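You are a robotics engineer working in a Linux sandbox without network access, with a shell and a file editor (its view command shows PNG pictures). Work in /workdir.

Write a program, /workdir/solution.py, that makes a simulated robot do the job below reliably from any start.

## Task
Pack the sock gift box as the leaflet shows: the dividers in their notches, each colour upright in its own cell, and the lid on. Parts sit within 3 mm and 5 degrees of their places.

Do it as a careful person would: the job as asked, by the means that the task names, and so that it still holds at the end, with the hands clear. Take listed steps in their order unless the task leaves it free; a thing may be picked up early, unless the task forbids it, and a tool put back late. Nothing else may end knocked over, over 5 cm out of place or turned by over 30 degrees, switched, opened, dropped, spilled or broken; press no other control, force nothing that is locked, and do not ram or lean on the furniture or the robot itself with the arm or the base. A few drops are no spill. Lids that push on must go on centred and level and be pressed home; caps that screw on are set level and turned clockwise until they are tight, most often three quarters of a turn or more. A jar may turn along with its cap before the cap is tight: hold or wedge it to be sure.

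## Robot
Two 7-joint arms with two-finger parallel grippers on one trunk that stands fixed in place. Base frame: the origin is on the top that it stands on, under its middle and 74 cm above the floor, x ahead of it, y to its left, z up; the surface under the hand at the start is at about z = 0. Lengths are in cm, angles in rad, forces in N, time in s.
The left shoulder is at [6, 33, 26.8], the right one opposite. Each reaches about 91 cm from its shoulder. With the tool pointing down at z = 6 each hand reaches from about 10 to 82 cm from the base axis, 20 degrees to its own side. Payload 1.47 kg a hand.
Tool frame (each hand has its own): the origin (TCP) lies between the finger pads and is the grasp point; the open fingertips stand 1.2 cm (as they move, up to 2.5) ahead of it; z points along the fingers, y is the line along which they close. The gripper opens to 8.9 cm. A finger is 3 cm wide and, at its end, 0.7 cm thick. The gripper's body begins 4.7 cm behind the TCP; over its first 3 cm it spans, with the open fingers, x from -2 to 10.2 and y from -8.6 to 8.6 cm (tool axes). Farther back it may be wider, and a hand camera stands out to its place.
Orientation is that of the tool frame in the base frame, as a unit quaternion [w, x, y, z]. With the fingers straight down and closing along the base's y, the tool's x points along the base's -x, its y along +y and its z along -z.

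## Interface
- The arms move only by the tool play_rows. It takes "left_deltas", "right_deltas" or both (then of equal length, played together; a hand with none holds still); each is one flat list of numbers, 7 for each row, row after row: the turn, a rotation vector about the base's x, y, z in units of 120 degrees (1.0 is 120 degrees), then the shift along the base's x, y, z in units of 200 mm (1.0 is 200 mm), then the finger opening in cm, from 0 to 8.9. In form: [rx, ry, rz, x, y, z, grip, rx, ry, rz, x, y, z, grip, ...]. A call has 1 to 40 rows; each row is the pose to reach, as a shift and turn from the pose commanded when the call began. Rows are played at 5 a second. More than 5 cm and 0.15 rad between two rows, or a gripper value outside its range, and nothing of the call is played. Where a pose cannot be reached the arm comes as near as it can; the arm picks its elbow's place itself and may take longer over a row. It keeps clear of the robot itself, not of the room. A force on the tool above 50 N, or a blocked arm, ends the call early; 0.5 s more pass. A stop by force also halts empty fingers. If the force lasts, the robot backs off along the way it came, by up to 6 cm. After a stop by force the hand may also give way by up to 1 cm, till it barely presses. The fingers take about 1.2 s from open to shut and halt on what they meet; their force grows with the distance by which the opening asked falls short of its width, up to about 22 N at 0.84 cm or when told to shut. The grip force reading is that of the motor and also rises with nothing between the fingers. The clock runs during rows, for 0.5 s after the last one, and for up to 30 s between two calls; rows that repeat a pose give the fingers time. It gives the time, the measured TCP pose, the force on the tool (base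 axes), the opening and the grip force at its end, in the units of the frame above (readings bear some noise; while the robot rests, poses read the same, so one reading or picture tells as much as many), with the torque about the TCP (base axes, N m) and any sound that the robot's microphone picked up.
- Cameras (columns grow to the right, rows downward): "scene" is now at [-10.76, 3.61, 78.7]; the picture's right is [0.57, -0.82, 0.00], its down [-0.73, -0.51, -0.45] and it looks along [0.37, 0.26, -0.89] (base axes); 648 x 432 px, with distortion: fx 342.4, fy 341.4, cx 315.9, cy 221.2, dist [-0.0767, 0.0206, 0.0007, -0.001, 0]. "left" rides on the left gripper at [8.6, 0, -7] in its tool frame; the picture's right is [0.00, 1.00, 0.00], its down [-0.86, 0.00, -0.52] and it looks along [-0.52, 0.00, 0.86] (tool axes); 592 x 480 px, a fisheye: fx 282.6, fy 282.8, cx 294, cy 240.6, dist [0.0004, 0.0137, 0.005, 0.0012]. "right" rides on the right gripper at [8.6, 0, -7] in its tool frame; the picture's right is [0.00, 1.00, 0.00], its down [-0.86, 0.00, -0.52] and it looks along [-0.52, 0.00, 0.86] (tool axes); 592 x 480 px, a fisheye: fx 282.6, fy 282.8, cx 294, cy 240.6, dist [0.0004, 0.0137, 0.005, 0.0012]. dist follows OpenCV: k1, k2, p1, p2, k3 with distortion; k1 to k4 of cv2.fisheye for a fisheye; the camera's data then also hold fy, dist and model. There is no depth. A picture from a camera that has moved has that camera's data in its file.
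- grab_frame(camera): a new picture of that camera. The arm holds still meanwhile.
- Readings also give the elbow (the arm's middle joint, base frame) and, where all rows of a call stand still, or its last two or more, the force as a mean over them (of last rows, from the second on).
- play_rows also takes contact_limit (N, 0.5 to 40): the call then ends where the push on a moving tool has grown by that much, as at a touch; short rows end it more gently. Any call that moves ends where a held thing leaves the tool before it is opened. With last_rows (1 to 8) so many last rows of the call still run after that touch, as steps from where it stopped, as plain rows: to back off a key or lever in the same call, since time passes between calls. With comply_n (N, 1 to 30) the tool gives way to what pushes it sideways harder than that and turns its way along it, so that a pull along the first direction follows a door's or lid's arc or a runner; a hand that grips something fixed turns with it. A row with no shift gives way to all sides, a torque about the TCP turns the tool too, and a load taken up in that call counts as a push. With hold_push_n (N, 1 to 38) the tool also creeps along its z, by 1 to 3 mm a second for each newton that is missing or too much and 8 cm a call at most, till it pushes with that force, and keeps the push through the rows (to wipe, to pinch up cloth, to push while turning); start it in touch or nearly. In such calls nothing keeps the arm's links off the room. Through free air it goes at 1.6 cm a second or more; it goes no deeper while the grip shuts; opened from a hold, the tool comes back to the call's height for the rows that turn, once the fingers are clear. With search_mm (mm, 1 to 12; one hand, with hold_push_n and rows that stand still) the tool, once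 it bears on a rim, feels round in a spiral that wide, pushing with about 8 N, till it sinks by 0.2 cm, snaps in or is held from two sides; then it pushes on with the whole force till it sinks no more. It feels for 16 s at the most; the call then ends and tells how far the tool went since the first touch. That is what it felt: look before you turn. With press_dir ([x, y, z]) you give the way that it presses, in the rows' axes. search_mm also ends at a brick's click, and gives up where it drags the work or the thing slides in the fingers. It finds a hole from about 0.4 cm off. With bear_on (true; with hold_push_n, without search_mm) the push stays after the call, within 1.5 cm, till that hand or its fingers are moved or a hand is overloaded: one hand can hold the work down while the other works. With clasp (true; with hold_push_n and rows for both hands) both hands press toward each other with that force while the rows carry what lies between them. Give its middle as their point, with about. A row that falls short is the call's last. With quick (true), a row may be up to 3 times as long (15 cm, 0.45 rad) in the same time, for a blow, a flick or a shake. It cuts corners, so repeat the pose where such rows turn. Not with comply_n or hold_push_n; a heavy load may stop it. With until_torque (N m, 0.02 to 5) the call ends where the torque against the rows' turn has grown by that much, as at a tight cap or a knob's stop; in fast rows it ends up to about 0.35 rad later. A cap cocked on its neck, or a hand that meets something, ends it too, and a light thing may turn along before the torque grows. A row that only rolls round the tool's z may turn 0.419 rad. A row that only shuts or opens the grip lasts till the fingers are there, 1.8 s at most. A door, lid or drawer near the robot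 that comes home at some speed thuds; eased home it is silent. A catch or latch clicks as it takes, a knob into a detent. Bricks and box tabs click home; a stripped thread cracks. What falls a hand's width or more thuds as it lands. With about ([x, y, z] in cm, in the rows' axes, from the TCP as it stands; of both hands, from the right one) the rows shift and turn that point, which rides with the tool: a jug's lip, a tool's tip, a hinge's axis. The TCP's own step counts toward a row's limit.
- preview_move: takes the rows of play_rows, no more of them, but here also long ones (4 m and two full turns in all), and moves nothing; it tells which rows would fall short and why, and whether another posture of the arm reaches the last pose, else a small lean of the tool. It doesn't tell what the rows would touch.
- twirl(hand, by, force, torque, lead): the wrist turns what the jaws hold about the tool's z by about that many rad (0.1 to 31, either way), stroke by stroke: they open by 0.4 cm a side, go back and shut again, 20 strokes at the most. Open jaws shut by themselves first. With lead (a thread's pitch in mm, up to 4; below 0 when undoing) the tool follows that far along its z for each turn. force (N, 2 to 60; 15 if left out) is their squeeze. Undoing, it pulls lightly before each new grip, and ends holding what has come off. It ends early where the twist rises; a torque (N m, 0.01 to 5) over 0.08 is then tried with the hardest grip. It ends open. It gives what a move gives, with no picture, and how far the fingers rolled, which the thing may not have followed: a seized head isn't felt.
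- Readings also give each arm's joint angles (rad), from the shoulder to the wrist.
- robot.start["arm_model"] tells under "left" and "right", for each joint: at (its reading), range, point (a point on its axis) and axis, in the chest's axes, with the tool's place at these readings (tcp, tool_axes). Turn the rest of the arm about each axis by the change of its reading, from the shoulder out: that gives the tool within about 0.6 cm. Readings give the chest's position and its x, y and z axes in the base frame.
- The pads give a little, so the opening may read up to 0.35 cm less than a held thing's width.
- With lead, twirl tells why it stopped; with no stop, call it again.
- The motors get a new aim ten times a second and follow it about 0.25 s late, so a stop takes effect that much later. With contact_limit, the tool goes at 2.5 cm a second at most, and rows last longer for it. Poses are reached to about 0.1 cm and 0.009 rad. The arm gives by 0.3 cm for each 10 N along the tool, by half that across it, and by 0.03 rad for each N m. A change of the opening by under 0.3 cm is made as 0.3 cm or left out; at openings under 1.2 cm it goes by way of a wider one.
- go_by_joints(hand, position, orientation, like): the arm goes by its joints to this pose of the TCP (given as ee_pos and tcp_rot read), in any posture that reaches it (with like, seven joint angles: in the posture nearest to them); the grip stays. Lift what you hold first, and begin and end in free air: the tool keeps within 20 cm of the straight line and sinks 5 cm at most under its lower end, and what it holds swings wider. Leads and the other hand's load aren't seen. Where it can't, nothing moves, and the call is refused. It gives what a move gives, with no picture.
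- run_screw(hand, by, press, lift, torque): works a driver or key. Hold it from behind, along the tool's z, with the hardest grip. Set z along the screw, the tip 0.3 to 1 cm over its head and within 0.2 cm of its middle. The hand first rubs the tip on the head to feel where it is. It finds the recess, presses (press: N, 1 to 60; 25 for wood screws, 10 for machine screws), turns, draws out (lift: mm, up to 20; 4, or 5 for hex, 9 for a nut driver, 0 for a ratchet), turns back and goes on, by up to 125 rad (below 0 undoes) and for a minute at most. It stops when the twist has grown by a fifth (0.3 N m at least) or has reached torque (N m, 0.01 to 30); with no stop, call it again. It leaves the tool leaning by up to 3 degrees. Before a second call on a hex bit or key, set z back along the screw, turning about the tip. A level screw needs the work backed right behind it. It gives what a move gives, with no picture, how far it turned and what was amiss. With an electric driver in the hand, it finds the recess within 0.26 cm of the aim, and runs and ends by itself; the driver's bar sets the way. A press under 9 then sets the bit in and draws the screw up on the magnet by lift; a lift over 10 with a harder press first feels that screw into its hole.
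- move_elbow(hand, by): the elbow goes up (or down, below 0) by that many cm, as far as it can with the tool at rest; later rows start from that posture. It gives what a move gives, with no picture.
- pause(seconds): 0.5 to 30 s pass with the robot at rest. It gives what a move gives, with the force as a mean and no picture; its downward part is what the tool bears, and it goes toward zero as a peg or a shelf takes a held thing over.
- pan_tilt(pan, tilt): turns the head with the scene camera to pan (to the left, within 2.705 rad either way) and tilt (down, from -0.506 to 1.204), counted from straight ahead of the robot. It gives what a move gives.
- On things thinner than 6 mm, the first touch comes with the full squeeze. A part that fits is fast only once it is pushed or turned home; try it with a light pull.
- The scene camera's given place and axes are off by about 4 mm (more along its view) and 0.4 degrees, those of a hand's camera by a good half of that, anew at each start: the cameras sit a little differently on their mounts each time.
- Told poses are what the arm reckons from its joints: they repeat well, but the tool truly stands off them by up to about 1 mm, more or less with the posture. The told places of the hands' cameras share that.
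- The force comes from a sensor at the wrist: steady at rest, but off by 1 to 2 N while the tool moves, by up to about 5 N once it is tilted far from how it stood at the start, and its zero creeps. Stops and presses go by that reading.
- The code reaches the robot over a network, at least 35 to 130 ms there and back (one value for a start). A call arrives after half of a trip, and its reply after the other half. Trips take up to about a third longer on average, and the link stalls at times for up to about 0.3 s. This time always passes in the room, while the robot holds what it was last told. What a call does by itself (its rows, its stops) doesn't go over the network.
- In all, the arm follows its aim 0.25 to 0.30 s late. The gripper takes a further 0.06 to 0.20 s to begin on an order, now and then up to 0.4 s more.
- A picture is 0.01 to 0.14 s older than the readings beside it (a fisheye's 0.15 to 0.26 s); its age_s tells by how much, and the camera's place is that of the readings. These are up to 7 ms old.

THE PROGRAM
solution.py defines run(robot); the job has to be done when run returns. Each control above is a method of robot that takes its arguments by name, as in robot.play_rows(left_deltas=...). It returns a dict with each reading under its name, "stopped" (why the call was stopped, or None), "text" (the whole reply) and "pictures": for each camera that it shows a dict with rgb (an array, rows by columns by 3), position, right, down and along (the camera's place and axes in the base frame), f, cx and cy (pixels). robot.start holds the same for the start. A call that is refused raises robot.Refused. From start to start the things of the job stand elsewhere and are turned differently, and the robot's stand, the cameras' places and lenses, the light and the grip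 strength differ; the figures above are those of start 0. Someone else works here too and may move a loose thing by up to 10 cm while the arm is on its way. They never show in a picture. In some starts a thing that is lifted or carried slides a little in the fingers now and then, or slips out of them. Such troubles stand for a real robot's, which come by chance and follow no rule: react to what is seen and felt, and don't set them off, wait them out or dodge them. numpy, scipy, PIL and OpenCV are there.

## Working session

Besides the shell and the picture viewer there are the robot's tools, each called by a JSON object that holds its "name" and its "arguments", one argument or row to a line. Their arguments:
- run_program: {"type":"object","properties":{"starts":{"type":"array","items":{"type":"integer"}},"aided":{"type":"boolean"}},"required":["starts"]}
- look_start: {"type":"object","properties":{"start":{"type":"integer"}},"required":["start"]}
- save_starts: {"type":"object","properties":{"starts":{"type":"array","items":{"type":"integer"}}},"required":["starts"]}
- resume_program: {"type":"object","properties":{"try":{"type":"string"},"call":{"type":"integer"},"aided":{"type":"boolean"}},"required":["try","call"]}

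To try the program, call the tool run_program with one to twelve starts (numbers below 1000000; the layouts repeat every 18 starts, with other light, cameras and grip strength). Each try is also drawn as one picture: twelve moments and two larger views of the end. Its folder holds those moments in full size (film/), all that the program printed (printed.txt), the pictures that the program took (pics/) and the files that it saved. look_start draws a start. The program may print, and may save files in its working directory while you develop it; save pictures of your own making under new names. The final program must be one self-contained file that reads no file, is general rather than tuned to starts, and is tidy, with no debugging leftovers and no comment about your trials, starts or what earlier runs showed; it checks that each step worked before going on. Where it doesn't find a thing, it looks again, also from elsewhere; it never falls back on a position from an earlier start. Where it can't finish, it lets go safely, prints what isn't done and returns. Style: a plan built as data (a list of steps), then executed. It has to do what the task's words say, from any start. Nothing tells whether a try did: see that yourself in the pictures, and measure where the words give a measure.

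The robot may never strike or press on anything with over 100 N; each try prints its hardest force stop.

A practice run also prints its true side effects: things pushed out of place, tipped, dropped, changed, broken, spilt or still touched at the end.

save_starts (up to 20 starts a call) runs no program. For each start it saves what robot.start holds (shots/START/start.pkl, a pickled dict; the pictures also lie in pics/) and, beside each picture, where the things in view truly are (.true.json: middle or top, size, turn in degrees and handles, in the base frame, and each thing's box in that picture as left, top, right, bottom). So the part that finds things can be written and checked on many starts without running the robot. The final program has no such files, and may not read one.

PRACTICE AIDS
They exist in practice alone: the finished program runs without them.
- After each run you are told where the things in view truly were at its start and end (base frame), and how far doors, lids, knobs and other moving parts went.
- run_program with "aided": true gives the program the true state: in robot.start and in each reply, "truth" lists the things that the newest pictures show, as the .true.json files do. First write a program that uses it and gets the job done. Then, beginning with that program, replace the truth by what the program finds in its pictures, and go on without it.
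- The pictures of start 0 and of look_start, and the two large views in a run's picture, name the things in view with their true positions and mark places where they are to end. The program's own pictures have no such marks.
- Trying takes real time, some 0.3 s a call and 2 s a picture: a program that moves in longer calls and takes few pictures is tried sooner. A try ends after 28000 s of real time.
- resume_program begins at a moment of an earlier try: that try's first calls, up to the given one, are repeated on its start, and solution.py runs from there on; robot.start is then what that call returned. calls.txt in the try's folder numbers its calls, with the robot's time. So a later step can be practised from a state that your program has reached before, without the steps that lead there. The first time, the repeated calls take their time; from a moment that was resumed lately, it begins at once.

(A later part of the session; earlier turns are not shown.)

View /workdir/out/z2.png

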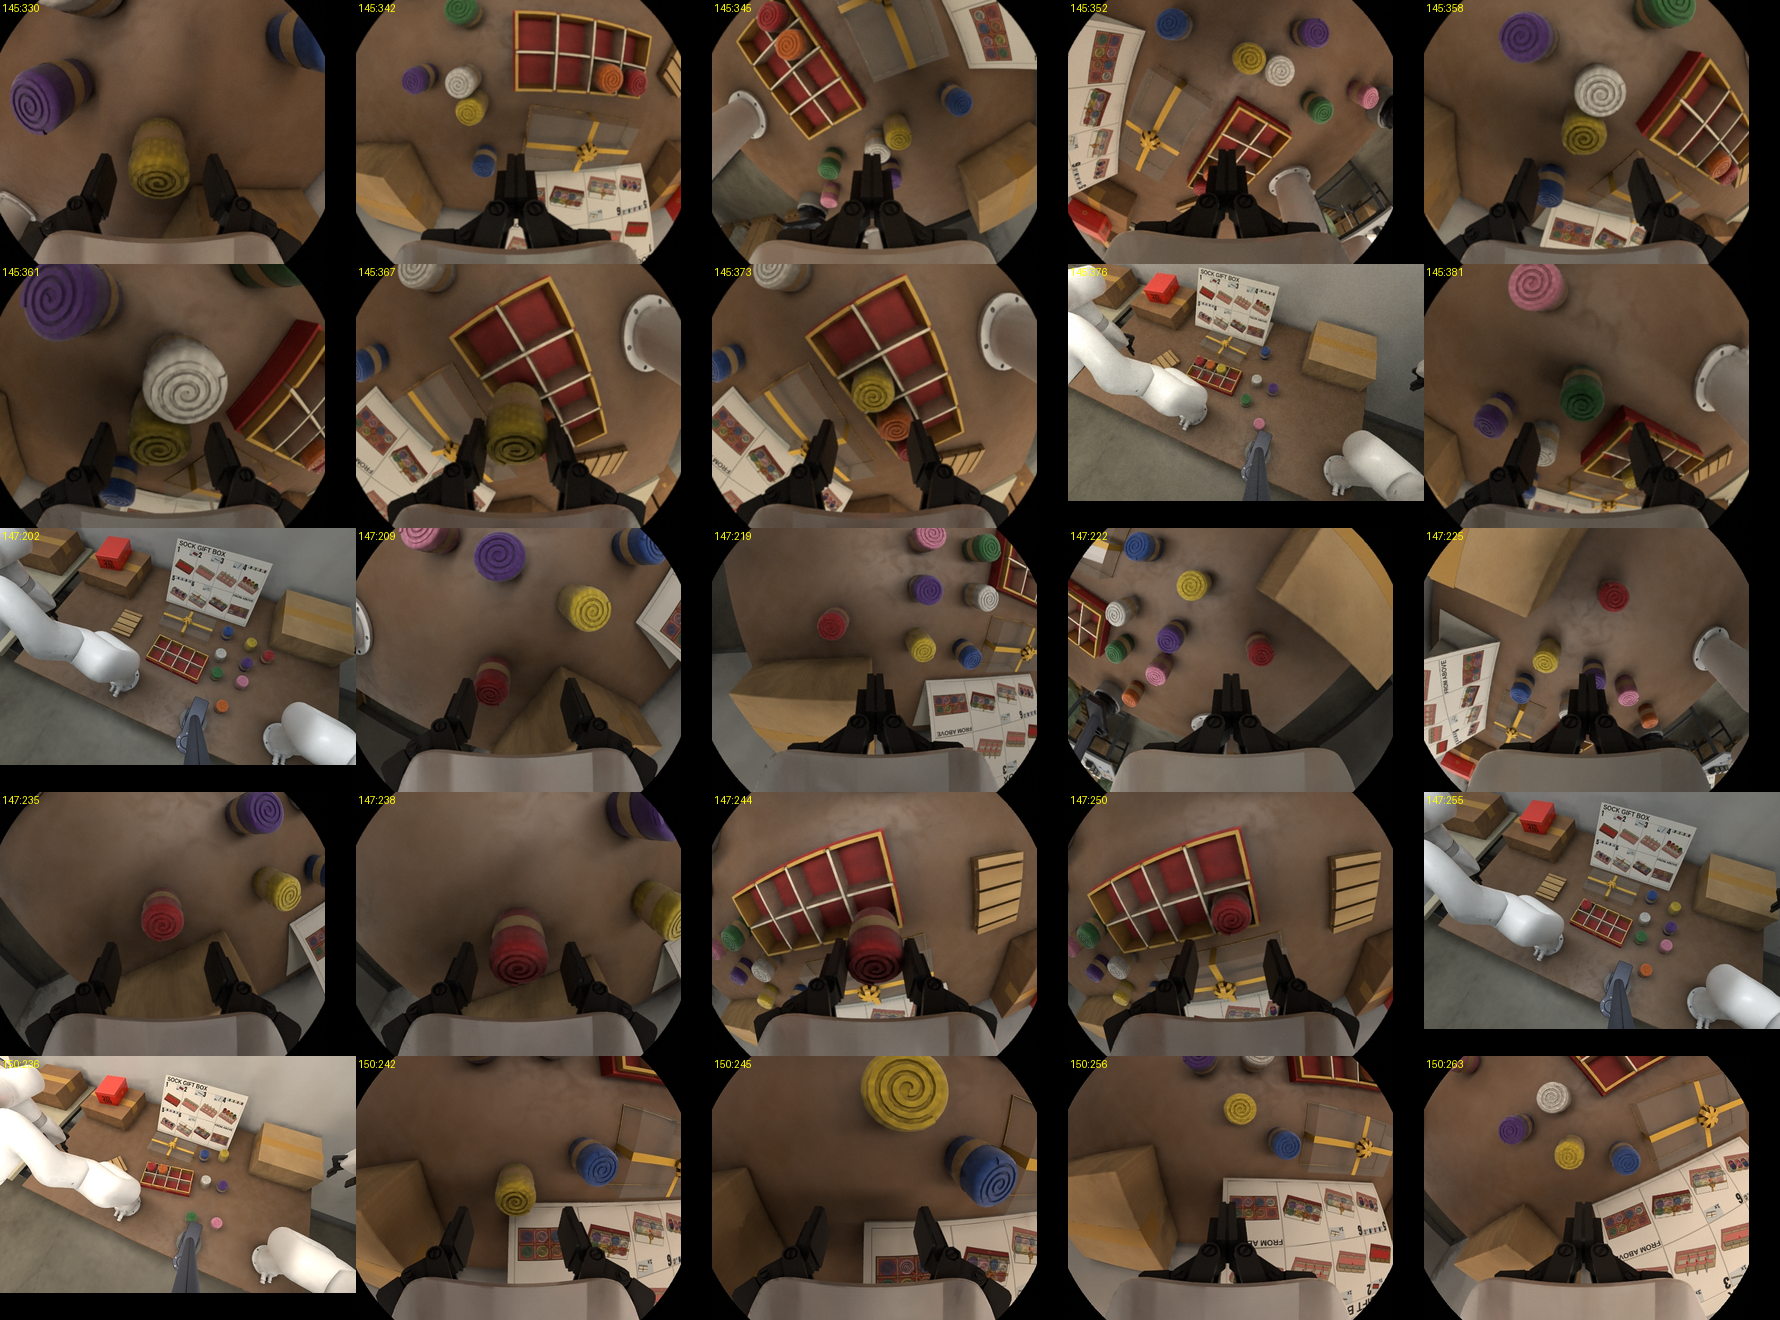

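{"name": "run_program", "arguments": {
  "starts": [157,158,159,160,161,162,163,164,165,166,167,168],
  "aided": false
}}

```text
start 157: the program ran to its end; ended at 766 s after 363 calls; force stops 0; side effects: none; picture: runs/057_start157/film.png
truly, at the start (base frame, cm): sock box middle [25.5, 28.3, 2.2], turned -84.0 degrees; long divider middle [33.7, 56.6, 3.1], turned -84.0 degrees; short divider middle [23.5, 55.6, 3.1], turned -84.0 degrees; short divider middle [26.9, 55.9, 3.1], turned -84.0 degrees; short divider middle [30.3, 56.3, 3.1], turned -84.0 degrees; red sock roll middle [33.8, -10.5, 3.1], turned -83.0 degrees; orange sock roll middle [22.6, -9.6, 3.1], turned -13.0 degrees; yellow sock roll middle [41.2, -3.0, 3.1], turned 0.0 degrees; green sock roll middle [15.7, 5.6, 3.1], turned 81.0 degrees; white sock roll middle [26.4, 7.3, 3.1], turned 80.0 degrees; blue sock roll middle [40.1, 9.5, 3.1], turned 150.0 degrees; pink sock roll middle [18.7, -1.6, 3.1], turned 169.0 degrees; purple sock roll middle [32.9, -2.8, 3.1], turned -105.0 degrees; sock box lid middle [43.7, 28.2, 3.2], turned -90.0 degrees; leaflet middle [61.7, 25.1, 13.3], turned -91.0 degrees; slotted block middle [28.6, 56.1, 1.2], turned -84.0 degrees
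truly, at the end (base frame, cm): sock box middle [24.5, 27.9, 2.2], turned -86.0 degrees; long divider middle [24.6, 27.9, 2.3], turned 94.0 degrees; short divider middle [24.6, 27.9, 2.3], turned -176.0 degrees; short divider middle [24.1, 33.7, 2.3], turned -176.0 degrees; short divider middle [24.9, 22.2, 2.3], turned -176.0 degrees; red sock roll middle [26.8, 36.7, 3.5], turned -49.0 degrees; orange sock roll middle [27.2, 31.0, 3.5], turned 6.0 degrees; yellow sock roll middle [27.6, 25.1, 3.5], turned 3.0 degrees; green sock roll middle [28.0, 19.3, 3.5], turned 69.0 degrees; white sock roll middle [21.1, 36.3, 3.5], turned 143.0 degrees; blue sock roll middle [21.4, 30.5, 3.5], turned 169.0 degrees; pink sock roll middle [21.9, 24.8, 3.5], turned 173.0 degrees; purple sock roll middle [22.2, 19.0, 3.5], turned -86.0 degrees; sock box lid middle [24.5, 27.9, 6.2], turned -87.0 degrees; slotted block middle [28.6, 56.1, 1.2], turned -84.0 degrees; taped stock carton middle [58.0, -26.0, 6.5], turned -88.0 degrees
The box is packed and closed.

start 158: the program ran to its end; ended at 747 s after 359 calls; force stops 0; side effects: none; picture: runs/057_start158/film.png
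truly, at the start (base frame, cm): sock box middle [26.9, 30.0, 2.2], turned -88.0 degrees; long divider middle [26.5, 55.2, 3.1], turned -125.0 degrees; short divider middle [18.1, 61.0, 3.1], turned -125.0 degrees; short divider middle [20.9, 59.1, 3.1], turned -125.0 degrees; short divider middle [23.7, 57.1, 3.1], turned -125.0 degrees; red sock roll middle [35.8, -5.3, 3.1], turned -70.0 degrees; orange sock roll middle [20.7, -6.8, 3.1], turned -54.0 degrees; yellow sock roll middle [46.9, 7.2, 3.1], turned -18.0 degrees; green sock roll middle [10.8, 20.2, 3.1], turned 36.0 degrees; white sock roll middle [24.3, 11.3, 3.1], turned 95.0 degrees; blue sock roll middle [39.0, 8.6, 3.1], turned 137.0 degrees; pink sock roll middle [10.7, 3.8, 3.1], turned -174.0 degrees; purple sock roll middle [22.2, 4.3, 3.1], turned -84.0 degrees; sock box lid middle [42.5, 32.0, 3.2], turned -90.0 degrees; slotted block middle [22.3, 58.1, 1.2], turned -125.0 degrees; leaflet middle [60.7, 34.9, 13.3], turned -88.0 degrees
truly, at the end (base frame, cm): sock box middle [26.2, 29.6, 2.2], turned -88.0 degrees; long divider middle [26.2, 29.6, 2.3], turned 92.0 degrees; short divider middle [26.1, 35.4, 2.3], turned -178.0 degrees; short divider middle [26.2, 29.6, 2.3], turned -178.0 degrees; short divider middle [26.4, 23.7, 2.3], turned -178.0 degrees; red sock roll middle [28.9, 38.4, 3.5], turned -23.0 degrees; orange sock roll middle [29.1, 32.6, 3.5], turned -68.0 degrees; yellow sock roll middle [29.3, 26.7, 3.5], turned 44.0 degrees; green sock roll middle [29.5, 20.9, 3.5], turned 83.0 degrees; white sock roll middle [23.0, 38.2, 3.5], turned 157.0 degrees; blue sock roll middle [23.2, 32.3, 3.5], turned 169.0 degrees; pink sock roll middle [23.4, 26.7, 3.5], turned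 127.0 degrees; purple sock roll middle [23.6, 20.9, 3.5], turned -82.0 degrees; sock box lid middle [26.2, 29.5, 6.2], turned -88.0 degrees; slotted block middle [22.3, 58.1, 1.2], turned -125.0 degrees; taped stock carton middle [58.0, -21.0, 6.5], turned -88.0 degrees
The box is packed and closed.

start 159: the program ran to its end; ended at 736 s after 362 calls; force stops 0; side effects: none; picture: runs/057_start159/film.png
truly, at the start (base frame, cm): sock box middle [23.7, 19.5, 2.2], turned -86.0 degrees; long divider middle [21.2, 46.4, 3.1], turned -98.0 degrees; short divider middle [11.1, 47.9, 3.1], turned -98.0 degrees; short divider middle [14.5, 47.4, 3.1], turned -98.0 degrees; short divider middle [17.8, 46.9, 3.1], turned -98.0 degrees; red sock roll middle [33.9, -14.6, 3.1], turned -61.0 degrees; orange sock roll middle [8.2, -5.9, 3.1], turned -19.0 degrees; yellow sock roll middle [38.2, -6.6, 3.1], turned 3.0 degrees; green sock roll middle [21.4, 1.6, 3.1], turned 57.0 degrees; white sock roll middle [29.7, 2.5, 3.1], turned 95.0 degrees; blue sock roll middle [38.6, 5.9, 3.1], turned 166.0 degrees; pink sock roll middle [22.1, -10.2, 3.1], turned -175.0 degrees; purple sock roll middle [30.3, -6.0, 3.1], turned -116.0 degrees; sock box lid middle [41.0, 23.2, 3.2], turned -90.0 degrees; leaflet middle [61.3, 20.2, 13.3], turned -89.0 degrees; slotted block middle [16.2, 47.2, 1.2], turned -98.0 degrees
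truly, at the end (base frame, cm): sock box middle [23.2, 19.1, 2.2], turned -87.0 degrees; long divider middle [23.2, 19.1, 2.3], turned -87.0 degrees; short divider middle [23.0, 24.9, 2.3], turned -177.0 degrees; short divider middle [23.1, 19.1, 2.3], turned -177.0 degrees; short divider middle [23.5, 13.2, 2.3], turned -177.0 degrees; red sock roll middle [25.6, 28.0, 3.5], turned -28.0 degrees; orange sock roll middle [25.9, 22.1, 3.5], turned -47.0 degrees; yellow sock roll middle [26.2, 16.3, 3.5], turned 5.0 degrees; green sock roll middle [26.4, 10.5, 3.5], turned 59.0 degrees; white sock roll middle [19.9, 27.7, 3.5], turned 113.0 degrees; blue sock roll middle [20.1, 21.8, 3.5], turned -162.0 degrees; pink sock roll middle [20.4, 16.0, 3.5], turned -158.0 degrees; purple sock roll middle [20.7, 10.3, 3.5], turned -99.0 degrees; sock box lid middle [23.2, 19.0, 6.2], turned -87.0 degrees; slotted block middle [16.0, 47.2, 1.2], turned -99.0 degrees; taped stock carton middle [58.0, -31.0, 6.5], turned -88.0 degrees
The box is packed and closed.

start 160: the program ran to its end; ended at 783 s after 375 calls; force stops 0; side effects: none; picture: runs/057_start160/film.png
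truly, at the start (base frame, cm): sock box middle [23.9, 20.1, 2.2], turned -91.0 degrees; long divider middle [27.1, 45.8, 3.1], turned -82.0 degrees; short divider middle [17.0, 44.4, 3.1], turned -82.0 degrees; short divider middle [20.3, 44.9, 3.1], turned -82.0 degrees; short divider middle [23.7, 45.4, 3.1], turned -82.0 degrees; red sock roll middle [32.9, -18.4, 3.1], turned -77.0 degrees; orange sock roll middle [13.2, -3.3, 3.1], turned -58.0 degrees; yellow sock roll middle [46.0, -7.0, 3.1], turned 30.0 degrees; green sock roll middle [8.9, 10.1, 3.1], turned 27.0 degrees; white sock roll middle [22.6, 2.5, 3.1], turned 117.0 degrees; blue sock roll middle [38.0, 1.5, 3.1], turned 145.0 degrees; pink sock roll middle [21.2, -7.4, 3.1], turned 161.0 degrees; purple sock roll middle [30.3, -8.1, 3.1], turned -118.0 degrees; sock box lid middle [41.1, 19.4, 3.2], turned -96.0 degrees; slotted block middle [22.0, 45.1, 1.2], turned -82.0 degrees; leaflet middle [61.1, 20.6, 13.3], turned -87.0 degrees
truly, at the end (base frame, cm): sock box middle [22.9, 19.7, 2.2], turned -92.0 degrees; long divider middle [23.0, 19.7, 2.3], turned -92.0 degrees; short divider middle [23.2, 25.5, 2.3], turned 178.0 degrees; short divider middle [22.9, 19.7, 2.3], turned 178.0 degrees; short divider middle [22.8, 13.9, 2.3], turned 178.0 degrees; red sock roll middle [26.1, 28.3, 3.5], turned -58.0 degrees; orange sock roll middle [26.0, 22.5, 3.5], turned -16.0 degrees; yellow sock roll middle [25.7, 16.7, 3.5], turned 58.0 degrees; green sock roll middle [25.5, 10.9, 3.5], turned 25.0 degrees; white sock roll middle [20.4, 28.5, 3.5], turned 130.0 degrees; blue sock roll middle [20.2, 22.7, 3.5], turned 172.0 degrees; pink sock roll middle [19.9, 16.9, 3.5], turned 173.0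 degrees; purple sock roll middle [19.7, 11.1, 3.5], turned -90.0 degrees; sock box lid middle [23.0, 19.6, 6.2], turned -92.0 degrees; slotted block middle [22.0, 45.1, 1.2], turned -82.0 degrees; taped stock carton middle [58.0, -31.0, 6.5], turned -88.0 degrees
The box is packed and closed.

start 161: the program ran to its end; ended at 766 s after 357 calls; force stops 0; side effects: none; picture: runs/057_start161/film.png
truly, at the start (base frame, cm): sock box middle [27.1, 18.9, 2.2], turned -89.0 degrees; long divider middle [35.8, 47.5, 3.1], turned -64.0 degrees; short divider middle [26.6, 42.9, 3.1], turned -64.0 degrees; short divider middle [29.7, 44.5, 3.1], turned -64.0 degrees; short divider middle [32.7, 46.0, 3.1], turned -64.0 degrees; red sock roll middle [30.3, -14.7, 3.1], turned -80.0 degrees; orange sock roll middle [13.0, -5.6, 3.1], turned -32.0 degrees; yellow sock roll middle [39.6, -7.0, 3.1], turned 3.0 degrees; green sock roll middle [16.0, 8.7, 3.1], turned 74.0 degrees; white sock roll middle [25.3, 1.6, 3.1], turned 84.0 degrees; blue sock roll middle [41.0, 0.5, 3.1], turned 174.0 degrees; pink sock roll middle [21.6, -9.0, 3.1], turned -172.0 degrees; purple sock roll middle [29.8, -7.0, 3.1], turned -118.0 degrees; sock box lid middle [42.5, 22.0, 3.2], turned -90.0 degrees; leaflet middle [60.7, 16.9, 13.3], turned -92.0 degrees; slotted block middle [31.2, 45.2, 1.2], turned -64.0 degrees
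truly, at the end (base frame, cm): sock box middle [26.2, 18.6, 2.2], turned -89.0 degrees; long divider middle [26.2, 18.6, 2.3], turned -89.0 degrees; short divider middle [26.0, 24.4, 2.3], turned -179.0 degrees; short divider middle [26.3, 12.8, 2.3], turned -179.0 degrees; short divider middle [26.2, 18.6, 2.3], turned -179.0 degrees; red sock roll middle [28.9, 27.4, 3.5], turned -49.0 degrees; orange sock roll middle [29.0, 21.6, 3.5], turned -46.0 degrees; yellow sock roll middle [29.1, 15.8, 3.5], turned 35.0 degrees; green sock roll middle [29.3, 10.0, 3.5], turned 30.0 degrees; white sock roll middle [23.0, 27.2, 3.5], turned 100.0 degrees; blue sock roll middle [23.3, 21.4, 3.5], turned 160.0 degrees; pink sock roll middle [23.3, 15.6, 3.5], turned -156.0 degrees; purple sock roll middle [23.5, 9.9, 3.5], turned -102.0 degrees; sock box lid middle [26.2, 18.6, 6.2], turned -89.0 degrees; taped stock carton middle [58.0, -31.0, 6.5], turned -88.0 degrees; slotted block middle [31.2, 45.2, 1.2], turned -63.0 degrees
The box is packed and closed.

start 162: the program ran to its end; ended at 820 s after 394 calls; force stops 0; side effects: none; picture: runs/057_start162/film.png
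truly, at the start (base frame, cm): sock box middle [24.7, 30.0, 2.2], turned -92.0 degrees; long divider middle [22.4, 62.0, 3.1], turned -57.0 degrees; short divider middle [13.9, 56.4, 3.1], turned -57.0 degrees; short divider middle [16.7, 58.3, 3.1], turned -57.0 degrees; short divider middle [19.6, 60.1, 3.1], turned -57.0 degrees; red sock roll middle [33.8, -7.6, 3.1], turned -63.0 degrees; orange sock roll middle [18.1, -6.3, 3.1], turned -25.0 degrees; yellow sock roll middle [38.0, 1.1, 3.1], turned 19.0 degrees; green sock roll middle [11.6, 21.7, 3.1], turned 77.0 degrees; white sock roll middle [26.2, 11.9, 3.1], turned 93.0 degrees; blue sock roll middle [39.0, 12.3, 3.1], turned 144.0 degrees; pink sock roll middle [16.8, 4.1, 3.1], turned 166.0 degrees; purple sock roll middle [25.2, 3.9, 3.1], turned -109.0 degrees; sock box lid middle [40.7, 31.1, 3.2], turned -89.0 degrees; leaflet middle [61.7, 34.1, 13.3], turned -87.0 degrees; taped stock carton middle [58.0, -21.0, 6.5], turned -88.0 degrees
truly, at the end (base frame, cm): sock box middle [23.8, 29.7, 2.2], turned -92.0 degrees; long divider middle [23.8, 29.8, 2.3], turned -92.0 degrees; short divider middle [24.0, 35.5, 2.3], turned 178.0 degrees; short divider middle [23.8, 29.8, 2.3], turned 178.0 degrees; short divider middle [23.6, 23.9, 2.3], turned 178.0 degrees; red sock roll middle [27.0, 38.3, 3.5], turned -34.0 degrees; orange sock roll middle [26.8, 32.6, 3.5], turned -12.0 degrees; yellow sock roll middle [26.6, 26.8, 3.5], turned 47.0 degrees; green sock roll middle [26.3, 21.0, 3.5], turned 150.0 degrees; white sock roll middle [21.3, 38.5, 3.5], turned 166.0 degrees; blue sock roll middle [21.0, 32.8, 3.5], turned 171.0 degrees; pink sock roll middle [20.8, 27.1, 3.5], turned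 164.0 degrees; purple sock roll middle [20.6, 21.2, 3.5], turned -96.0 degrees; sock box lid middle [23.8, 29.7, 6.2], turned -92.0 degrees; slotted block middle [18.2, 59.2, 1.2], turned -57.0 degrees; taped stock carton middle [58.0, -21.0, 6.5], turned -88.0 degrees
The box is packed and closed.

start 163: the program ran to its end; ended at 835 s after 412 calls; force stops 0; side effects: none; picture: runs/057_start163/film.png
truly, at the start (base frame, cm): sock box middle [26.8, 31.5, 2.2], turned -91.0 degrees; long divider middle [27.1, 57.1, 3.1], turned -115.0 degrees; short divider middle [17.9, 61.4, 3.1], turned -115.0 degrees; short divider middle [21.0, 60.0, 3.1], turned -115.0 degrees; short divider middle [24.0, 58.6, 3.1], turned -115.0 degrees; red sock roll middle [33.0, -8.9, 3.1], turned -94.0 degrees; orange sock roll middle [20.0, -5.8, 3.1], turned -44.0 degrees; yellow sock roll middle [38.2, -0.3, 3.1], turned -9.0 degrees; green sock roll middle [18.9, 12.7, 3.1], turned 27.0 degrees; white sock roll middle [30.0, 11.9, 3.1], turned 106.0 degrees; blue sock roll middle [46.9, 13.6, 3.1], turned 145.0 degrees; pink sock roll middle [10.8, 3.6, 3.1], turned -171.0 degrees; purple sock roll middle [28.7, 3.5, 3.1], turned -104.0 degrees; sock box lid middle [43.3, 34.2, 3.2], turned -97.0 degrees; taped stock carton middle [58.0, -21.0, 6.5], turned -88.0 degrees; slotted block middle [22.5, 59.3, 1.2], turned -115.0 degrees
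truly, at the end (base frame, cm): sock box middle [25.8, 32.1, 2.2], turned -90.0 degrees; long divider middle [25.8, 32.1, 2.3], turned -90.0 degrees; short divider middle [25.9, 37.9, 2.3], turned 180.0 degrees; short divider middle [25.9, 32.1, 2.3], turned -180.0 degrees; short divider middle [25.9, 26.3, 2.3], turned -180.0 degrees; red sock roll middle [28.7, 40.9, 3.5], turned 22.0 degrees; orange sock roll middle [28.7, 34.9, 3.5], turned -78.0 degrees; yellow sock roll middle [28.7, 29.2, 3.5], turned 5.0 degrees; green sock roll middle [28.7, 23.4, 3.5], turned 26.0 degrees; white sock roll middle [22.9, 40.8, 3.5], turned -177.0 degrees; blue sock roll middle [23.0, 35.0, 3.5], turned 84.0 degrees; pink sock roll middle [22.9, 29.2, 3.5], turned 129.0 degrees; purple sock roll middle [22.9, 23.5, 3.5], turned -89.0 degrees; sock box lid middle [25.9, 32.0, 6.2], turned -90.0 degrees; slotted block middle [22.3, 59.4, 1.2], turned -116.0 degrees; taped stock carton middle [58.0, -21.0, 6.5], turned -88.0 degrees
The box is packed and closed.

start 164: the program ran to its end; ended at 972 s after 459 calls; force stops 0; side effects: none; picture: runs/057_start164/film.png
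truly, at the start (base frame, cm): sock box middle [22.9, 26.6, 2.2], turned -79.0 degrees; long divider middle [37.7, 56.5, 3.1], turned -90.0 degrees; short divider middle [27.5, 56.5, 3.1], turned -90.0 degrees; short divider middle [30.9, 56.5, 3.1], turned -90.0 degrees; short divider middle [34.3, 56.5, 3.1], turned -90.0 degrees; red sock roll middle [39.7, -10.8, 3.1], turned -104.0 degrees; orange sock roll middle [25.5, -13.0, 3.1], turned -80.0 degrees; yellow sock roll middle [40.3, -2.3, 3.1], turned 14.0 degrees; green sock roll middle [16.9, 8.9, 3.1], turned 74.0 degrees; white sock roll middle [30.4, 7.5, 3.1], turned 98.0 degrees; blue sock roll middle [38.8, 6.5, 3.1], turned 161.0 degrees; pink sock roll middle [11.8, -1.2, 3.1], turned -153.0 degrees; purple sock roll middle [23.6, -4.4, 3.1], turned -151.0 degrees; sock box lid middle [42.3, 26.2, 3.2], turned -93.0 degrees; slotted block middle [32.6, 56.5, 1.2], turned -90.0 degrees; leaflet middle [62.4, 25.0, 13.3], turned -90.0 degrees
truly, at the end (base frame, cm): sock box middle [23.8, 27.3, 2.2], turned -78.0 degrees; long divider middle [23.8, 27.3, 2.3], turned -78.0 degrees; short divider middle [22.7, 33.0, 2.3], turned -168.0 degrees; short divider middle [23.9, 27.2, 2.3], turned -168.0 degrees; short divider middle [25.0, 21.6, 2.3], turned 12.0 degrees; red sock roll middle [25.0, 36.4, 3.5], turned 45.0 degrees; orange sock roll middle [26.1, 30.7, 3.5], turned -52.0 degrees; yellow sock roll middle [27.3, 25.0, 3.5], turned 40.0 degrees; green sock roll middle [28.4, 19.4, 3.5], turned 71.0 degrees; white sock roll middle [19.1, 35.2, 3.5], turned 155.0 degrees; blue sock roll middle [20.3, 29.6, 3.5], turned 140.0 degrees; pink sock roll middle [21.6, 23.9, 3.5], turned 174.0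 degrees; purple sock roll middle [22.8, 18.2, 3.5], turned -139.0 degrees; sock box lid middle [23.9, 27.3, 6.2], turned -78.0 degrees; slotted block middle [32.5, 56.5, 1.2], turned -90.0 degrees; taped stock carton middle [58.0, -26.0, 6.5], turned -88.0 degrees
The box is packed and closed.

start 165: the program ran to its end; ended at 790 s after 380 calls; force stops 0; side effects: none; picture: runs/057_start165/film.png
truly, at the start (base frame, cm): sock box middle [23.2, 15.5, 2.2], turned -95.0 degrees; long divider middle [35.5, 44.6, 3.1], turned -92.0 degrees; short divider middle [25.3, 44.9, 3.1], turned -92.0 degrees; short divider middle [28.7, 44.8, 3.1], turned -92.0 degrees; short divider middle [32.1, 44.7, 3.1], turned -92.0 degrees; red sock roll middle [37.0, -20.8, 3.1], turned -75.0 degrees; orange sock roll middle [9.0, -8.1, 3.1], turned -51.0 degrees; yellow sock roll middle [40.1, -12.5, 3.1], turned 22.0 degrees; green sock roll middle [21.1, -2.5, 3.1], turned 43.0 degrees; white sock roll middle [29.9, -1.4, 3.1], turned 96.0 degrees; blue sock roll middle [42.1, -1.3, 3.1], turned 170.0 degrees; pink sock roll middle [21.3, -12.9, 3.1], turned 169.0 degrees; purple sock roll middle [30.0, -12.8, 3.1], turned -115.0 degrees; sock box lid middle [40.4, 17.7, 3.2], turned -91.0 degrees; gift box middle [60.0, 66.0, 14.0], turned -82.0 degrees; slotted block middle [30.4, 44.7, 1.2], turned -92.0 degrees
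truly, at the end (base frame, cm): sock box middle [22.3, 16.2, 2.2], turned -95.0 degrees; long divider middle [22.3, 16.2, 2.3], turned -95.0 degrees; short divider middle [22.9, 22.0, 2.3], turned 175.0 degrees; short divider middle [21.8, 10.5, 2.3], turned 175.0 degrees; short divider middle [22.3, 16.2, 2.3], turned 175.0 degrees; red sock roll middle [26.0, 24.7, 3.5], turned -50.0 degrees; orange sock roll middle [25.5, 18.9, 3.5], turned -71.0 degrees; yellow sock roll middle [25.0, 13.1, 3.5], turned 62.0 degrees; green sock roll middle [24.6, 7.3, 3.5], turned 38.0 degrees; white sock roll middle [20.2, 25.1, 3.5], turned 84.0 degrees; blue sock roll middle [19.7, 19.3, 3.5], turned 61.0 degrees; pink sock roll middle [19.2, 13.6, 3.5], turned -166.0 degrees; purple sock roll middle [18.8, 7.8, 3.5], turned -89.0 degrees; sock box lid middle [22.3, 16.2, 6.2], turned -95.0 degrees; taped stock carton middle [58.0, -36.0, 6.5], turned -88.0 degrees; slotted block middle [30.6, 44.7, 1.2], turned -91.0 degrees
The box is packed and closed.

start 166: the program ran to its end; ended at 756 s after 355 calls; force stops 0; side effects: none; picture: runs/057_start166/film.png
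truly, at the start (base frame, cm): sock box middle [25.5, 20.0, 2.2], turned -90.0 degrees; long divider middle [23.4, 45.3, 3.1], turned -72.0 degrees; short divider middle [13.7, 42.2, 3.1], turned -72.0 degrees; short divider middle [17.0, 43.2, 3.1], turned -72.0 degrees; short divider middle [20.2, 44.3, 3.1], turned -72.0 degrees; red sock roll middle [30.4, -15.7, 3.1], turned -75.0 degrees; orange sock roll middle [21.1, -14.2, 3.1], turned -61.0 degrees; yellow sock roll middle [45.9, -3.4, 3.1], turned -8.0 degrees; green sock roll middle [11.8, 1.7, 3.1], turned 17.0 degrees; white sock roll middle [26.4, 2.1, 3.1], turned 125.0 degrees; blue sock roll middle [44.6, 8.3, 3.1], turned 142.0 degrees; pink sock roll middle [21.7, -5.9, 3.1], turned -171.0 degrees; purple sock roll middle [35.1, -8.0, 3.1], turned -115.0 degrees; sock box lid middle [42.2, 27.2, 3.2], turned -97.0 degrees; leaflet middle [62.6, 16.7, 13.3], turned -90.0 degrees; slotted block middle [18.6, 43.7, 1.2], turned -72.0 degrees
truly, at the end (base frame, cm): sock box middle [24.6, 19.6, 2.2], turned -90.0 degrees; long divider middle [24.6, 19.6, 2.3], turned -90.0 degrees; short divider middle [24.6, 13.8, 2.3], turned 180.0 degrees; short divider middle [24.6, 25.4, 2.3], turned 180.0 degrees; short divider middle [24.6, 19.6, 2.3], turned 180.0 degrees; red sock roll middle [27.5, 28.2, 3.5], turned -45.0 degrees; orange sock roll middle [27.5, 22.5, 3.5], turned -32.0 degrees; yellow sock roll middle [27.5, 16.7, 3.5], turned -54.0 degrees; green sock roll middle [27.4, 10.9, 3.5], turned -43.0 degrees; white sock roll middle [21.8, 28.2, 3.5], turned 139.0 degrees; blue sock roll middle [21.7, 22.5, 3.5], turned 156.0 degrees; pink sock roll middle [21.6, 16.7, 3.5], turned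 -153.0 degrees; purple sock roll middle [21.7, 11.0, 3.5], turned -85.0 degrees; sock box lid middle [24.6, 19.5, 6.2], turned -91.0 degrees; slotted block middle [18.6, 43.7, 1.2], turned -72.0 degrees; taped stock carton middle [58.0, -31.0, 6.5], turned -88.0 degrees
The box is packed and closed.

start 167: the program ran to its end; ended at 874 s after 447 calls; force stops 0; side effects: none; picture: runs/057_start167/film.png
truly, at the start (base frame, cm): sock box middle [26.6, 31.3, 2.2], turned -91.0 degrees; long divider middle [38.3, 61.4, 3.1], turned -87.0 degrees; short divider middle [28.1, 60.9, 3.1], turned -87.0 degrees; short divider middle [31.5, 61.0, 3.1], turned -87.0 degrees; short divider middle [34.9, 61.2, 3.1], turned -87.0 degrees; red sock roll middle [34.5, -4.4, 3.1], turned -105.0 degrees; orange sock roll middle [24.3, -4.9, 3.1], turned -23.0 degrees; yellow sock roll middle [47.5, 3.9, 3.1], turned -15.0 degrees; green sock roll middle [10.6, 15.4, 3.1], turned 30.0 degrees; white sock roll middle [26.8, 11.7, 3.1], turned 98.0 degrees; blue sock roll middle [40.7, 13.7, 3.1], turned 123.0 degrees; pink sock roll middle [15.9, 3.2, 3.1], turned 155.0 degrees; purple sock roll middle [37.0, 5.3, 3.1], turned -126.0 degrees; sock box lid middle [42.5, 32.0, 3.2], turned -90.0 degrees; slotted block middle [33.2, 61.1, 1.2], turned -87.0 degrees; leaflet middle [61.0, 29.9, 13.3], turned -90.0 degrees
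truly, at the end (base frame, cm): sock box middle [25.9, 31.8, 2.2], turned -91.0 degrees; long divider middle [25.9, 31.8, 2.3], turned -91.0 degrees; short divider middle [26.0, 37.6, 2.3], turned 178.0 degrees; short divider middle [25.8, 26.0, 2.3], turned 179.0 degrees; short divider middle [25.9, 31.7, 2.3], turned -2.0 degrees; red sock roll middle [29.0, 40.4, 3.5], turned -17.0 degrees; orange sock roll middle [28.8, 34.6, 3.5], turned -10.0 degrees; yellow sock roll middle [28.8, 28.8, 3.5], turned 14.0 degrees; green sock roll middle [28.6, 23.0, 3.5], turned 88.0 degrees; white sock roll middle [23.2, 40.5, 3.5], turned 178.0 degrees; blue sock roll middle [23.1, 34.8, 3.5], turned 166.0 degrees; pink sock roll middle [22.9, 29.0, 3.5], turned 167.0 degrees; purple sock roll middle [22.8, 23.1, 3.5], turned -97.0 degrees; sock box lid middle [26.0, 31.8, 6.2], turned -91.0 degrees; slotted block middle [33.2, 61.1, 1.2], turned -87.0 degrees; taped stock carton middle [58.0, -21.0, 6.5], turned -88.0 degrees
The box is packed and closed.

start 168: the program ran to its end; ended at 736 s after 359 calls; force stops 0; side effects: none; picture: runs/057_start168/film.png
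truly, at the start (base frame, cm): sock box middle [24.2, 20.1, 2.2], turned -80.0 degrees; long divider middle [22.9, 46.3, 3.1], turned -126.0 degrees; short divider middle [14.7, 52.3, 3.1], turned -126.0 degrees; short divider middle [17.4, 50.3, 3.1], turned -126.0 degrees; short divider middle [20.2, 48.3, 3.1], turned -126.0 degrees; red sock roll middle [35.9, -16.5, 3.1], turned -72.0 degrees; orange sock roll middle [27.2, -14.8, 3.1], turned -59.0 degrees; yellow sock roll middle [47.8, -1.6, 3.1], turned 7.0 degrees; green sock roll middle [10.2, 2.8, 3.1], turned 73.0 degrees; white sock roll middle [29.5, 2.6, 3.1], turned 95.0 degrees; blue sock roll middle [43.7, 7.8, 3.1], turned 165.0 degrees; pink sock roll middle [11.9, -8.0, 3.1], turned 155.0 degrees; purple sock roll middle [30.0, -5.6, 3.1], turned -105.0 degrees; sock box lid middle [42.3, 25.3, 3.2], turned -90.0 degrees; leaflet middle [61.9, 18.4, 13.3], turned -91.0 degrees; slotted block middle [18.8, 49.3, 1.2], turned -126.0 degrees
truly, at the end (base frame, cm): sock box middle [24.4, 20.5, 2.2], turned -80.0 degrees; long divider middle [24.4, 20.5, 2.3], turned 100.0 degrees; short divider middle [23.5, 26.2, 2.3], turned -170.0 degrees; short divider middle [24.4, 20.5, 2.3], turned -170.0 degrees; short divider middle [25.4, 14.8, 2.3], turned -170.0 degrees; red sock roll middle [25.8, 29.6, 3.5], turned -32.0 degrees; orange sock roll middle [26.7, 23.9, 3.5], turned -34.0 degrees; yellow sock roll middle [27.8, 18.1, 3.5], turned -59.0 degrees; green sock roll middle [28.7, 12.4, 3.5], turned 6.0 degrees; white sock roll middle [20.1, 28.6, 3.5], turned 120.0 degrees; blue sock roll middle [21.0, 22.9, 3.5], turned -140.0 degrees; pink sock roll middle [22.0, 17.3, 3.5], turned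 149.0 degrees; purple sock roll middle [22.9, 11.5, 3.5], turned -81.0 degrees; sock box lid middle [24.4, 20.4, 6.2], turned -80.0 degrees; slotted block middle [18.8, 49.3, 1.2], turned -127.0 degrees; taped stock carton middle [58.0, -31.0, 6.5], turned -88.0 degrees
The box is packed and closed.
```

```bash
cd /workdir && sed -n 420,700p solution.py
```

```text
# A shape is (half length, half width, rounding, height); a solid is a pose with a shape.

PITCH, FLOOR, SHOULDER, RIM = 5.8, 0.4, 3.0, 4.4    # cell spacing; heights of the floor, the red wall and the liner
BOX_SHAPE, SLOT_SHAPE = (12.25, 6.45, 0, RIM), (5, 1.7, 0, 1.7)    # a slot is the rack's piece round one divider
HALF_TURNS = [flat(0, 0), flat(0, 0, 0, np.pi)]
LEANS = (0, 0.26, -0.26)
SLIDES = [(0, 0, down, 0, tilt, 0) for down in (0, 0.45) for tilt in (0, 0.09, -0.09, 0.2, -0.2)]    # in the tool's frame

COLOURS = ("red", "orange", "yellow", "green", "white", "blue", "pink", "purple")    # back row, then front row, from the left

# Colours relative to the table: middle and spread of View.tone.
TONES = {
    "red": ((0.85, -0.23, -0.45), (0.28, 0.16, 0.9)),
    "orange": ((0.43, 0.5, -0.1), (0.16, 0.22, 0.8)),
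    "yellow": ((-0.06, 0.8, 0.0), (0.11, 0.3, 0.8)),
    "green": ((-0.72, 0.22, -0.3), (0.3, 0.25, 1.0)),
    "white": ((-0.21, -0.18, 0.5), (0.1, 0.11, 0.7)),
    "blue": ((-0.52, -0.72, -0.3), (0.25, 0.3, 1.0)),
    "pink": ((0.24, -0.39, 0.25), (0.18, 0.16, 0.8)),
    "purple": ((0.12, -0.84, -0.35), (0.22, 0.28, 1.0)),
    "liner": ((0.03, 0.4, 0.45), (0.14, 0.2, 0.45)),
    "floor": ((0.92, -0.13, -0.15), (0.25, 0.18, 0.8)),
    "ribbon": ((0.02, 0.6, 0.4), (0.11, 0.24, 0.5)),
    "card": ((-0.16, -0.1, 0.6), (0.1, 0.13, 0.6)),
    "paper": ((-0.06, 0.11, 0.35), (0.08, 0.08, 0.5)),
}

RIM_OUTLINE = np.concatenate(
    [strip([c - 2.3, s * 5.85, RIM], [c + 2.3, s * 5.85, RIM], 0.4) for s in (1, -1) for c in (-8.7, -2.9, 2.9, 8.7)] +
    [strip([s * 11.65, c - 2.3, RIM], [s * 11.65, c + 2.3, RIM], 0.4) for s in (1, -1) for c in (-2.9, 2.9)])


def clearance(points, solids):
    """Distance of each point from the nearest solid, negative inside it."""
    distance = np.full(points.shape[:-1], np.inf)
    for T, (half_u, half_v, rounding, height) in solids:
        u, v, w = np.moveaxis(place(inverse(T), points), -1, 0)
        beside = off_rectangle(u, v, half_u, half_v) - rounding
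        distance = np.minimum(distance, off_rectangle(np.maximum(beside + 50, 0), w - height / 2, 50, height / 2))
    return distance


def nearest_colour(tone):
    """Which of the rolls' colours a tone is. Sheen may wash a colour out towards white."""
    hues, washed = np.array([TONES[name][0][:2] for name in COLOURS]), np.linspace(-0.2, 0.4, 7)[:, None, None]
    return COLOURS[np.linalg.norm(hues + washed * (TONES["white"][0][:2] - hues) - tone[:2], axis=-1).min(0).argmin()]


def lies(T):
    return tilt_of(T) > 0.9


def on_head(T):
    return tilt_of(T) > 2.8


def level_change(T, x):
    return T @ flat(x[0], x[1], 0, x[2])


def arc(radius, z, start, end):
    """Points on a level arc between two angles in degrees."""
    return np.array([(radius * np.cos(a), radius * np.sin(a), z) for a in np.radians(np.linspace(start, end, 7))])


def in_sight(view, points, solids):
    """Which of the points those solids do not hide."""
    rays = points + np.geomspace(0.01, 0.8, 24)[:, None, None] * (view.position() - points)
    return clearance(rays, solids).min(0) > 0.1


class Box:
    """The box, measured by its liner's rim and by the dividers among its `contents`."""

    def __init__(self):
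        self.pose, self.contents = None, []

    def solid(self):
        return self.pose, BOX_SHAPE

    def walls(self):
        return ([(self.pose @ flat(0, s * 6.05), (12.25, 0.4, 0, RIM)) for s in (1, -1)] +
                [(self.pose @ flat(s * 11.85, 0), (0.4, 6.45, 0, RIM)) for s in (1, -1)])

    def holds(self, T):
        return clearance(raised(T, 1)[None, :3, 3], [self.solid()])[0] < 0

    def refine(self, view, guess, covers=()):
        """Its pose near the guess, or None. `covers` are solids that may hide some of it."""
        tops = [place(part.seat, part.top) for part in self.contents if isinstance(part, Divider)]
        covers = [*covers, *(solid for part in self.contents for solid in part.covers(guess @ part.seat))]
        outline = np.concatenate([RIM_OUTLINE, *tops])
        outline = outline[in_sight(view, place(guess, outline[:, 0]), covers)]
        rim = Evidence(view, view.rgb[..., 1], lambda x: (place(level_change(guess, x), outline) + x[3] * Z, view.camera()))
        kinds, best, most = [crosswise(outline), ~crosswise(outline)], None, 50
        for shift in sorted(level_grid(0, 0.9, (0, 0), (1.8, 1.8)).reshape(-1, 3), key=np.linalg.norm):
            x = fit([rim], [1, 1, 0.1, 0.03 if view.eye.mount.any() else 0.5], (10, 7, 4, 2, 2), [*shift, 0])
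            hits = rim.hits(x)
            support = min(hits[kind].sum() / max(rim.inside[kind].sum(), 30) for kind in kinds)
            if hits.sum() > most and support > 0.4:
                best, most = level_change(guess, x), hits.sum() + 3
                if support > 0.8:
                    break
        return best

    def find(self, view, covers=()):
        def pattern(u, v):
            d = off_rectangle(u, v, 11.65, 5.85)
            return share(np.abs(d) < 0.4) - share(np.abs(d - 1.6) < 0.4), 0.3 * (share(d < -1) - share(np.abs(d - 2.5) < 0.5))

        gold = view.like("liner") * view.rgb[..., 1]
        layers = thin_lines(view, gold, RIM, 0.4), view.from_above(view.like("floor"), RIM, 0.4)
        guess, score = search(layers, [[1]], pattern, 16.5, 0.4, np.radians(np.arange(-180, 0, 2.5)))
        return self.refine(view, guess, covers) if score > 0.2 else None

    def see(self, view, covers=()):
        """Its pose in that view, even if it has been moved, or None."""
        found = None if self.pose is None else self.refine(view, self.pose, covers)
        return self.find(view, covers) if found is None else found


class Part:
    """Something to pack. `seat` is its place in the box, `pose` where it is, if that is known, else `near` may tell about where.

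    Each kind gives its shape, its `width` between the fingers, the openings to take it and to `release` it,
    its heights over the seat to `carry` it and for the last look (`approach`), the `turns` that leave it the same,
    the `pushes` (N) that seat it and the `nudges` to try where it does not go in. Its `grips` for the way to its seat,
    and the left hand's `lying_grips`, are (cost, tool pose in its own frame); with `end_grip` the right hand takes it over."""

    turns, lying_grips, relay_grips, carry, contrast, tolerance = HALF_TURNS, (), (), 7.4, 0.5, 0.22

    def __init__(self, name, seat):
        self.name, self.seat, self.pose, self.near = name, seat, None, None

    def lose(self, near):
        self.pose, self.near = None, near[:3, 3]

    def fallen(self, T):
        """Whether in that pose it has to be set up again before it can go to its seat."""
        return lies(T)

    def passed_on(self, T):
        """Whether from that pose it may have to go from hand to hand."""
        return lies(T)

    def covers(self, T):
        """The solids with which, in that pose, it hides the box."""
        return []

    def entry(self, grip, troubles=0):
        """The poses over its seat through which it goes in."""
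        return [flat(0, 0, RIM + 0.4 - self.seat[2, 3])]

    def at_grip(self, view, guess):
        """Its pose between the open fingers, or None if it is not there."""
        return guess

    def seated(self, views, seat):
        """Its pose near its seat, or None."""
        return self.refine(views[0], seat)

    def confirmed(self, views, guesses):
        """Its pose near one of the guesses if two views agree on it, which shows that the height is right; else None."""
        for guess in guesses:
            found = [T for T in (self.refine(view, guess) for view in views) if T is not None]
            for A, B in itertools.combinations(found, 2):
                if apart(A, B)[0] < 0.5:
                    return A
        return None

    def showing(self, view, others):
        """Where its colour shows: one image for the points `inside` and one for those `outside`."""
        return [view.like(self.colour)] * 2

    def facing(self, poses, eye):
        """The poses mirrored so that the eye lies on the positive side of each axis."""
        signs = np.sign(np.einsum("nij,ni->nj", poses[:, :3, :3], eye - poses[:, :3, 3]) + 1e-9)
        return poses * np.column_stack([signs, np.ones(len(poses))])[:, None]

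    def contrast_in(self, view, images, poses):
        """How well a view bears out each pose of its middle: seen `facing`, one of the sets of points `inside`
        shows its colour and none of the sets `outside` does."""
        faced = self.facing(poses, view.position())
        return np.subtract(*(np.max([view.at(image, place_all(faced, points)).mean(1) for points in sets], 0)
                             for image, sets in zip(images, (self.inside, self.outside))))

    def intrusion(self, poses, others):
        """How badly each pose of its middle runs into other solids or the table."""
        core = place_all(poses, self.core)
        return (clearance(core, others) < 0.1).mean(1) + np.maximum(0, -core[..., 2].min(1))

    def seek(self, views, site, free, others):
        """Its pose, however it may lie, from several views of a site, or None. It is where a map is `free` and `others` are not.
        It may be hidden in a `few` of the views."""
        fields = [[cv2.GaussianBlur(image, (0, 0), 0.8) for image in self.showing(view, others)] for view in views]
        few = max(0, len(views) - 3) * 2 // 3
        room = np.array([level_grid(z, 0.25, site[:2], (20, 20)) for z in np.arange(0.2, 13, 0.4)])
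        shown = np.sort([view.at(images[0], room) for view, images in zip(views, fields)], 0)[few] > 0.4
        points, rarity = room[shown], 1 / uniform_filter(np.float32(shown), (9, 15, 15))[shown]
        rarity *= on_map(free, points) & (clearance(points, others) > 0.3)
        if np.count_nonzero(rarity) < 30:
            return None

        def contrasts(poses):
            return np.array([self.contrast_in(view, images, poses) for view, images in zip(views, fields)])

        def score(poses):
            return np.sort(contrasts(poses), 0)[few:].mean(0) - self.intrusion(poses, others) + 0.05 * np.abs(poses[:, 2, 2])

        chance, count = np.random.default_rng(0), 12000
        first, second = chance.choice(points, (2, 20 * count), p=rarity / rarity.sum())
        close = np.argsort(np.linalg.norm(second - first, axis=1) > 2 * np.abs(self.inside[0]).max(), kind="stable")[:count]
        first, (dx, dy, dz) = first[close], (second - first)[close].T
        angles = np.column_stack([np.arctan2(dy, dx), -np.arctan2(dz, np.hypot(dx, dy)) * chance.random(count),
                                  chance.uniform(-np.pi, np.pi, count)])
        poses = np.tile(np.eye(4), (count, 1, 1))
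        poses[:, :3, :3] = Rotation.from_euler("ZYX", angles).as_matrix()
        poses[:, :3, 3] = first - np.einsum("nij,nj->ni", poses[:, :3, :3], chance.choice(self.inside[0], count))
        middle, contrast = evolve(score, poses)
        clearest = [views[k] for k in np.argsort(contrasts(middle[None])[:, 0])[few:]]
        return self.settled(clearest, middle) if contrast > self.contrast else None

    def in_hand(self, views, guess, tool):
        """Its pose between the fingers, where it may have slid since it was taken, or None."""
        found, support = align(self.edges, views, guess, tool, [0.5, 0.03, 0.5, 0, 0.1, 0.005], SLIDES)
        return found if support > 0.4 else None


class Divider(Part):
    HEIGHT, RACK_FLOOR = 3.8, 1.2
    width, opening, release, carry, approach, pushes, contrast, tolerance = 0.3, 2.2, 2.0, 9, 4.8, (4, 7), 0.55, 0.28
    nudges = [(0.1, 0.1), (-0.1, -0.1), (0.1, -0.1), (-0.1, 0.1)]

    def __init__(self, name, seat, length):
        super().__init__(name, seat)
        self.length, self.shape = length, (length / 2, 0.15, 0, self.HEIGHT)
        self.top = np.concatenate([strip([c - 2.4, 0, self.HEIGHT], [c + 2.4, 0, self.HEIGHT], 0.3, 0.25)
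                                   for c in np.arange(3 - length / 2, length / 2 - 2, PITCH)])
        # A short one is held off its middle, where it crosses the long one.
        offsets = {0: 0.2, -2: 0, 2: 0.5, -4: 0.5, 4: 0.8} if length > 3 * PITCH else {2.9: 0, 3.7: 0.3, -2.9: 1, -3.7: 1.2}
        self.grips = [(cost, tool_down(offset, 0, 4.2, 0, lean)) for offset, cost in offsets.items() for lean in LEANS]
        self.grips += [(cost + 3, tool_down(offset, 0, 5.2)) for offset, cost in offsets.items()]
        self.lying_grips = self.edge_grips({0: 0, -0.36: 1, -0.18: 2}, (0, 0.3, 0.6))
        self.relay_grips = [(0, tool_down(1.2 - length / 2, 0, 4.2))]
        self.end_grip = tool_down(-length / 2, 0, self.HEIGHT / 2, np.pi, -np.pi / 2)
        half, along = length / 2, np.linspace(0.3 - length / 2, length / 2 - 0.3, 12)
        self.core = lattice(along[::3], [0], (-1.5, 1.5))
        top, face = lattice(np.linspace(0.3 - half, half - 0.3, 30), [0], [1.9]), lattice(along, [0.15], (-1.6, 0, 1.6))
        self.inside = [np.vstack([top, face[::7]]), face]    # the face of an upright one lies in shade
        self.outside = [lattice(along, [-0.45], [2.2]), lattice(along, [0.45], [-2.2]),
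                        *(lattice([end, 1.03 * end], [0], (0, 1.9)) for end in (half + 0.4, -half - 0.4))]

    def edge_grips(self, offsets, leans):
        """One that lies flat is taken by its edges."""
        return [(cost, pose((offset * self.length, 0, 1.9), (roll, 0, 0)) @ backed(tool_down(0, 0, 0, 0, lean), 2.2))
                for offset, cost in offsets.items() for roll in (np.pi / 2, -np.pi / 2) for lean in leans]

    def any_grips(self, T):
        """Grips that only serve to lift it out of a bad place."""
        offsets = {0: 0, 0.18: 0.5, -0.18: 0.5, 0.36: 0.5, -0.36: 0.5}
        if lies(T):
            return self.edge_grips(offsets, (0, 0.3, -0.3, 0.6, -0.6))
        return [(cost, tool_down(offset * self.length, 0, z)) for offset, cost in offsets.items() for z in (4.2, 5.2)]

    def passed_on(self, T):
        return tilt_of(T) > 0.1

    def entry(self, grip, troubles=0):
        """One end goes in first, aslant, and leans on the red wall, which leaves the other end room.
        That is the end farther from the grip, unless this has failed twice."""
        side = (-1 if grip[0, 3] > 0 else 1) * (-1) ** (troubles // 2)
        corner = flat(side * self.length / 2, 0)
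        return [corner @ pose((side * x, 0, z), (0, side * tilt, 0)) @ inverse(corner) for x, z, tilt in (
            (-0.27, 4.4, 0.14), (-0.27, 1.6, 0.14), (0.26, 1.6, 0.14), (0.45, 2.2, 0), (0.35, 2.2, 0))]

    @staticmethod
    def card(view):
        return view.like("card") * np.clip(view.rgb[..., 2] * 1.5 - 1.8, 0, 1)

    def showing(self, view, others):
        """The other dividers' top edges do not speak for it, and nothing of them speaks against it."""
```

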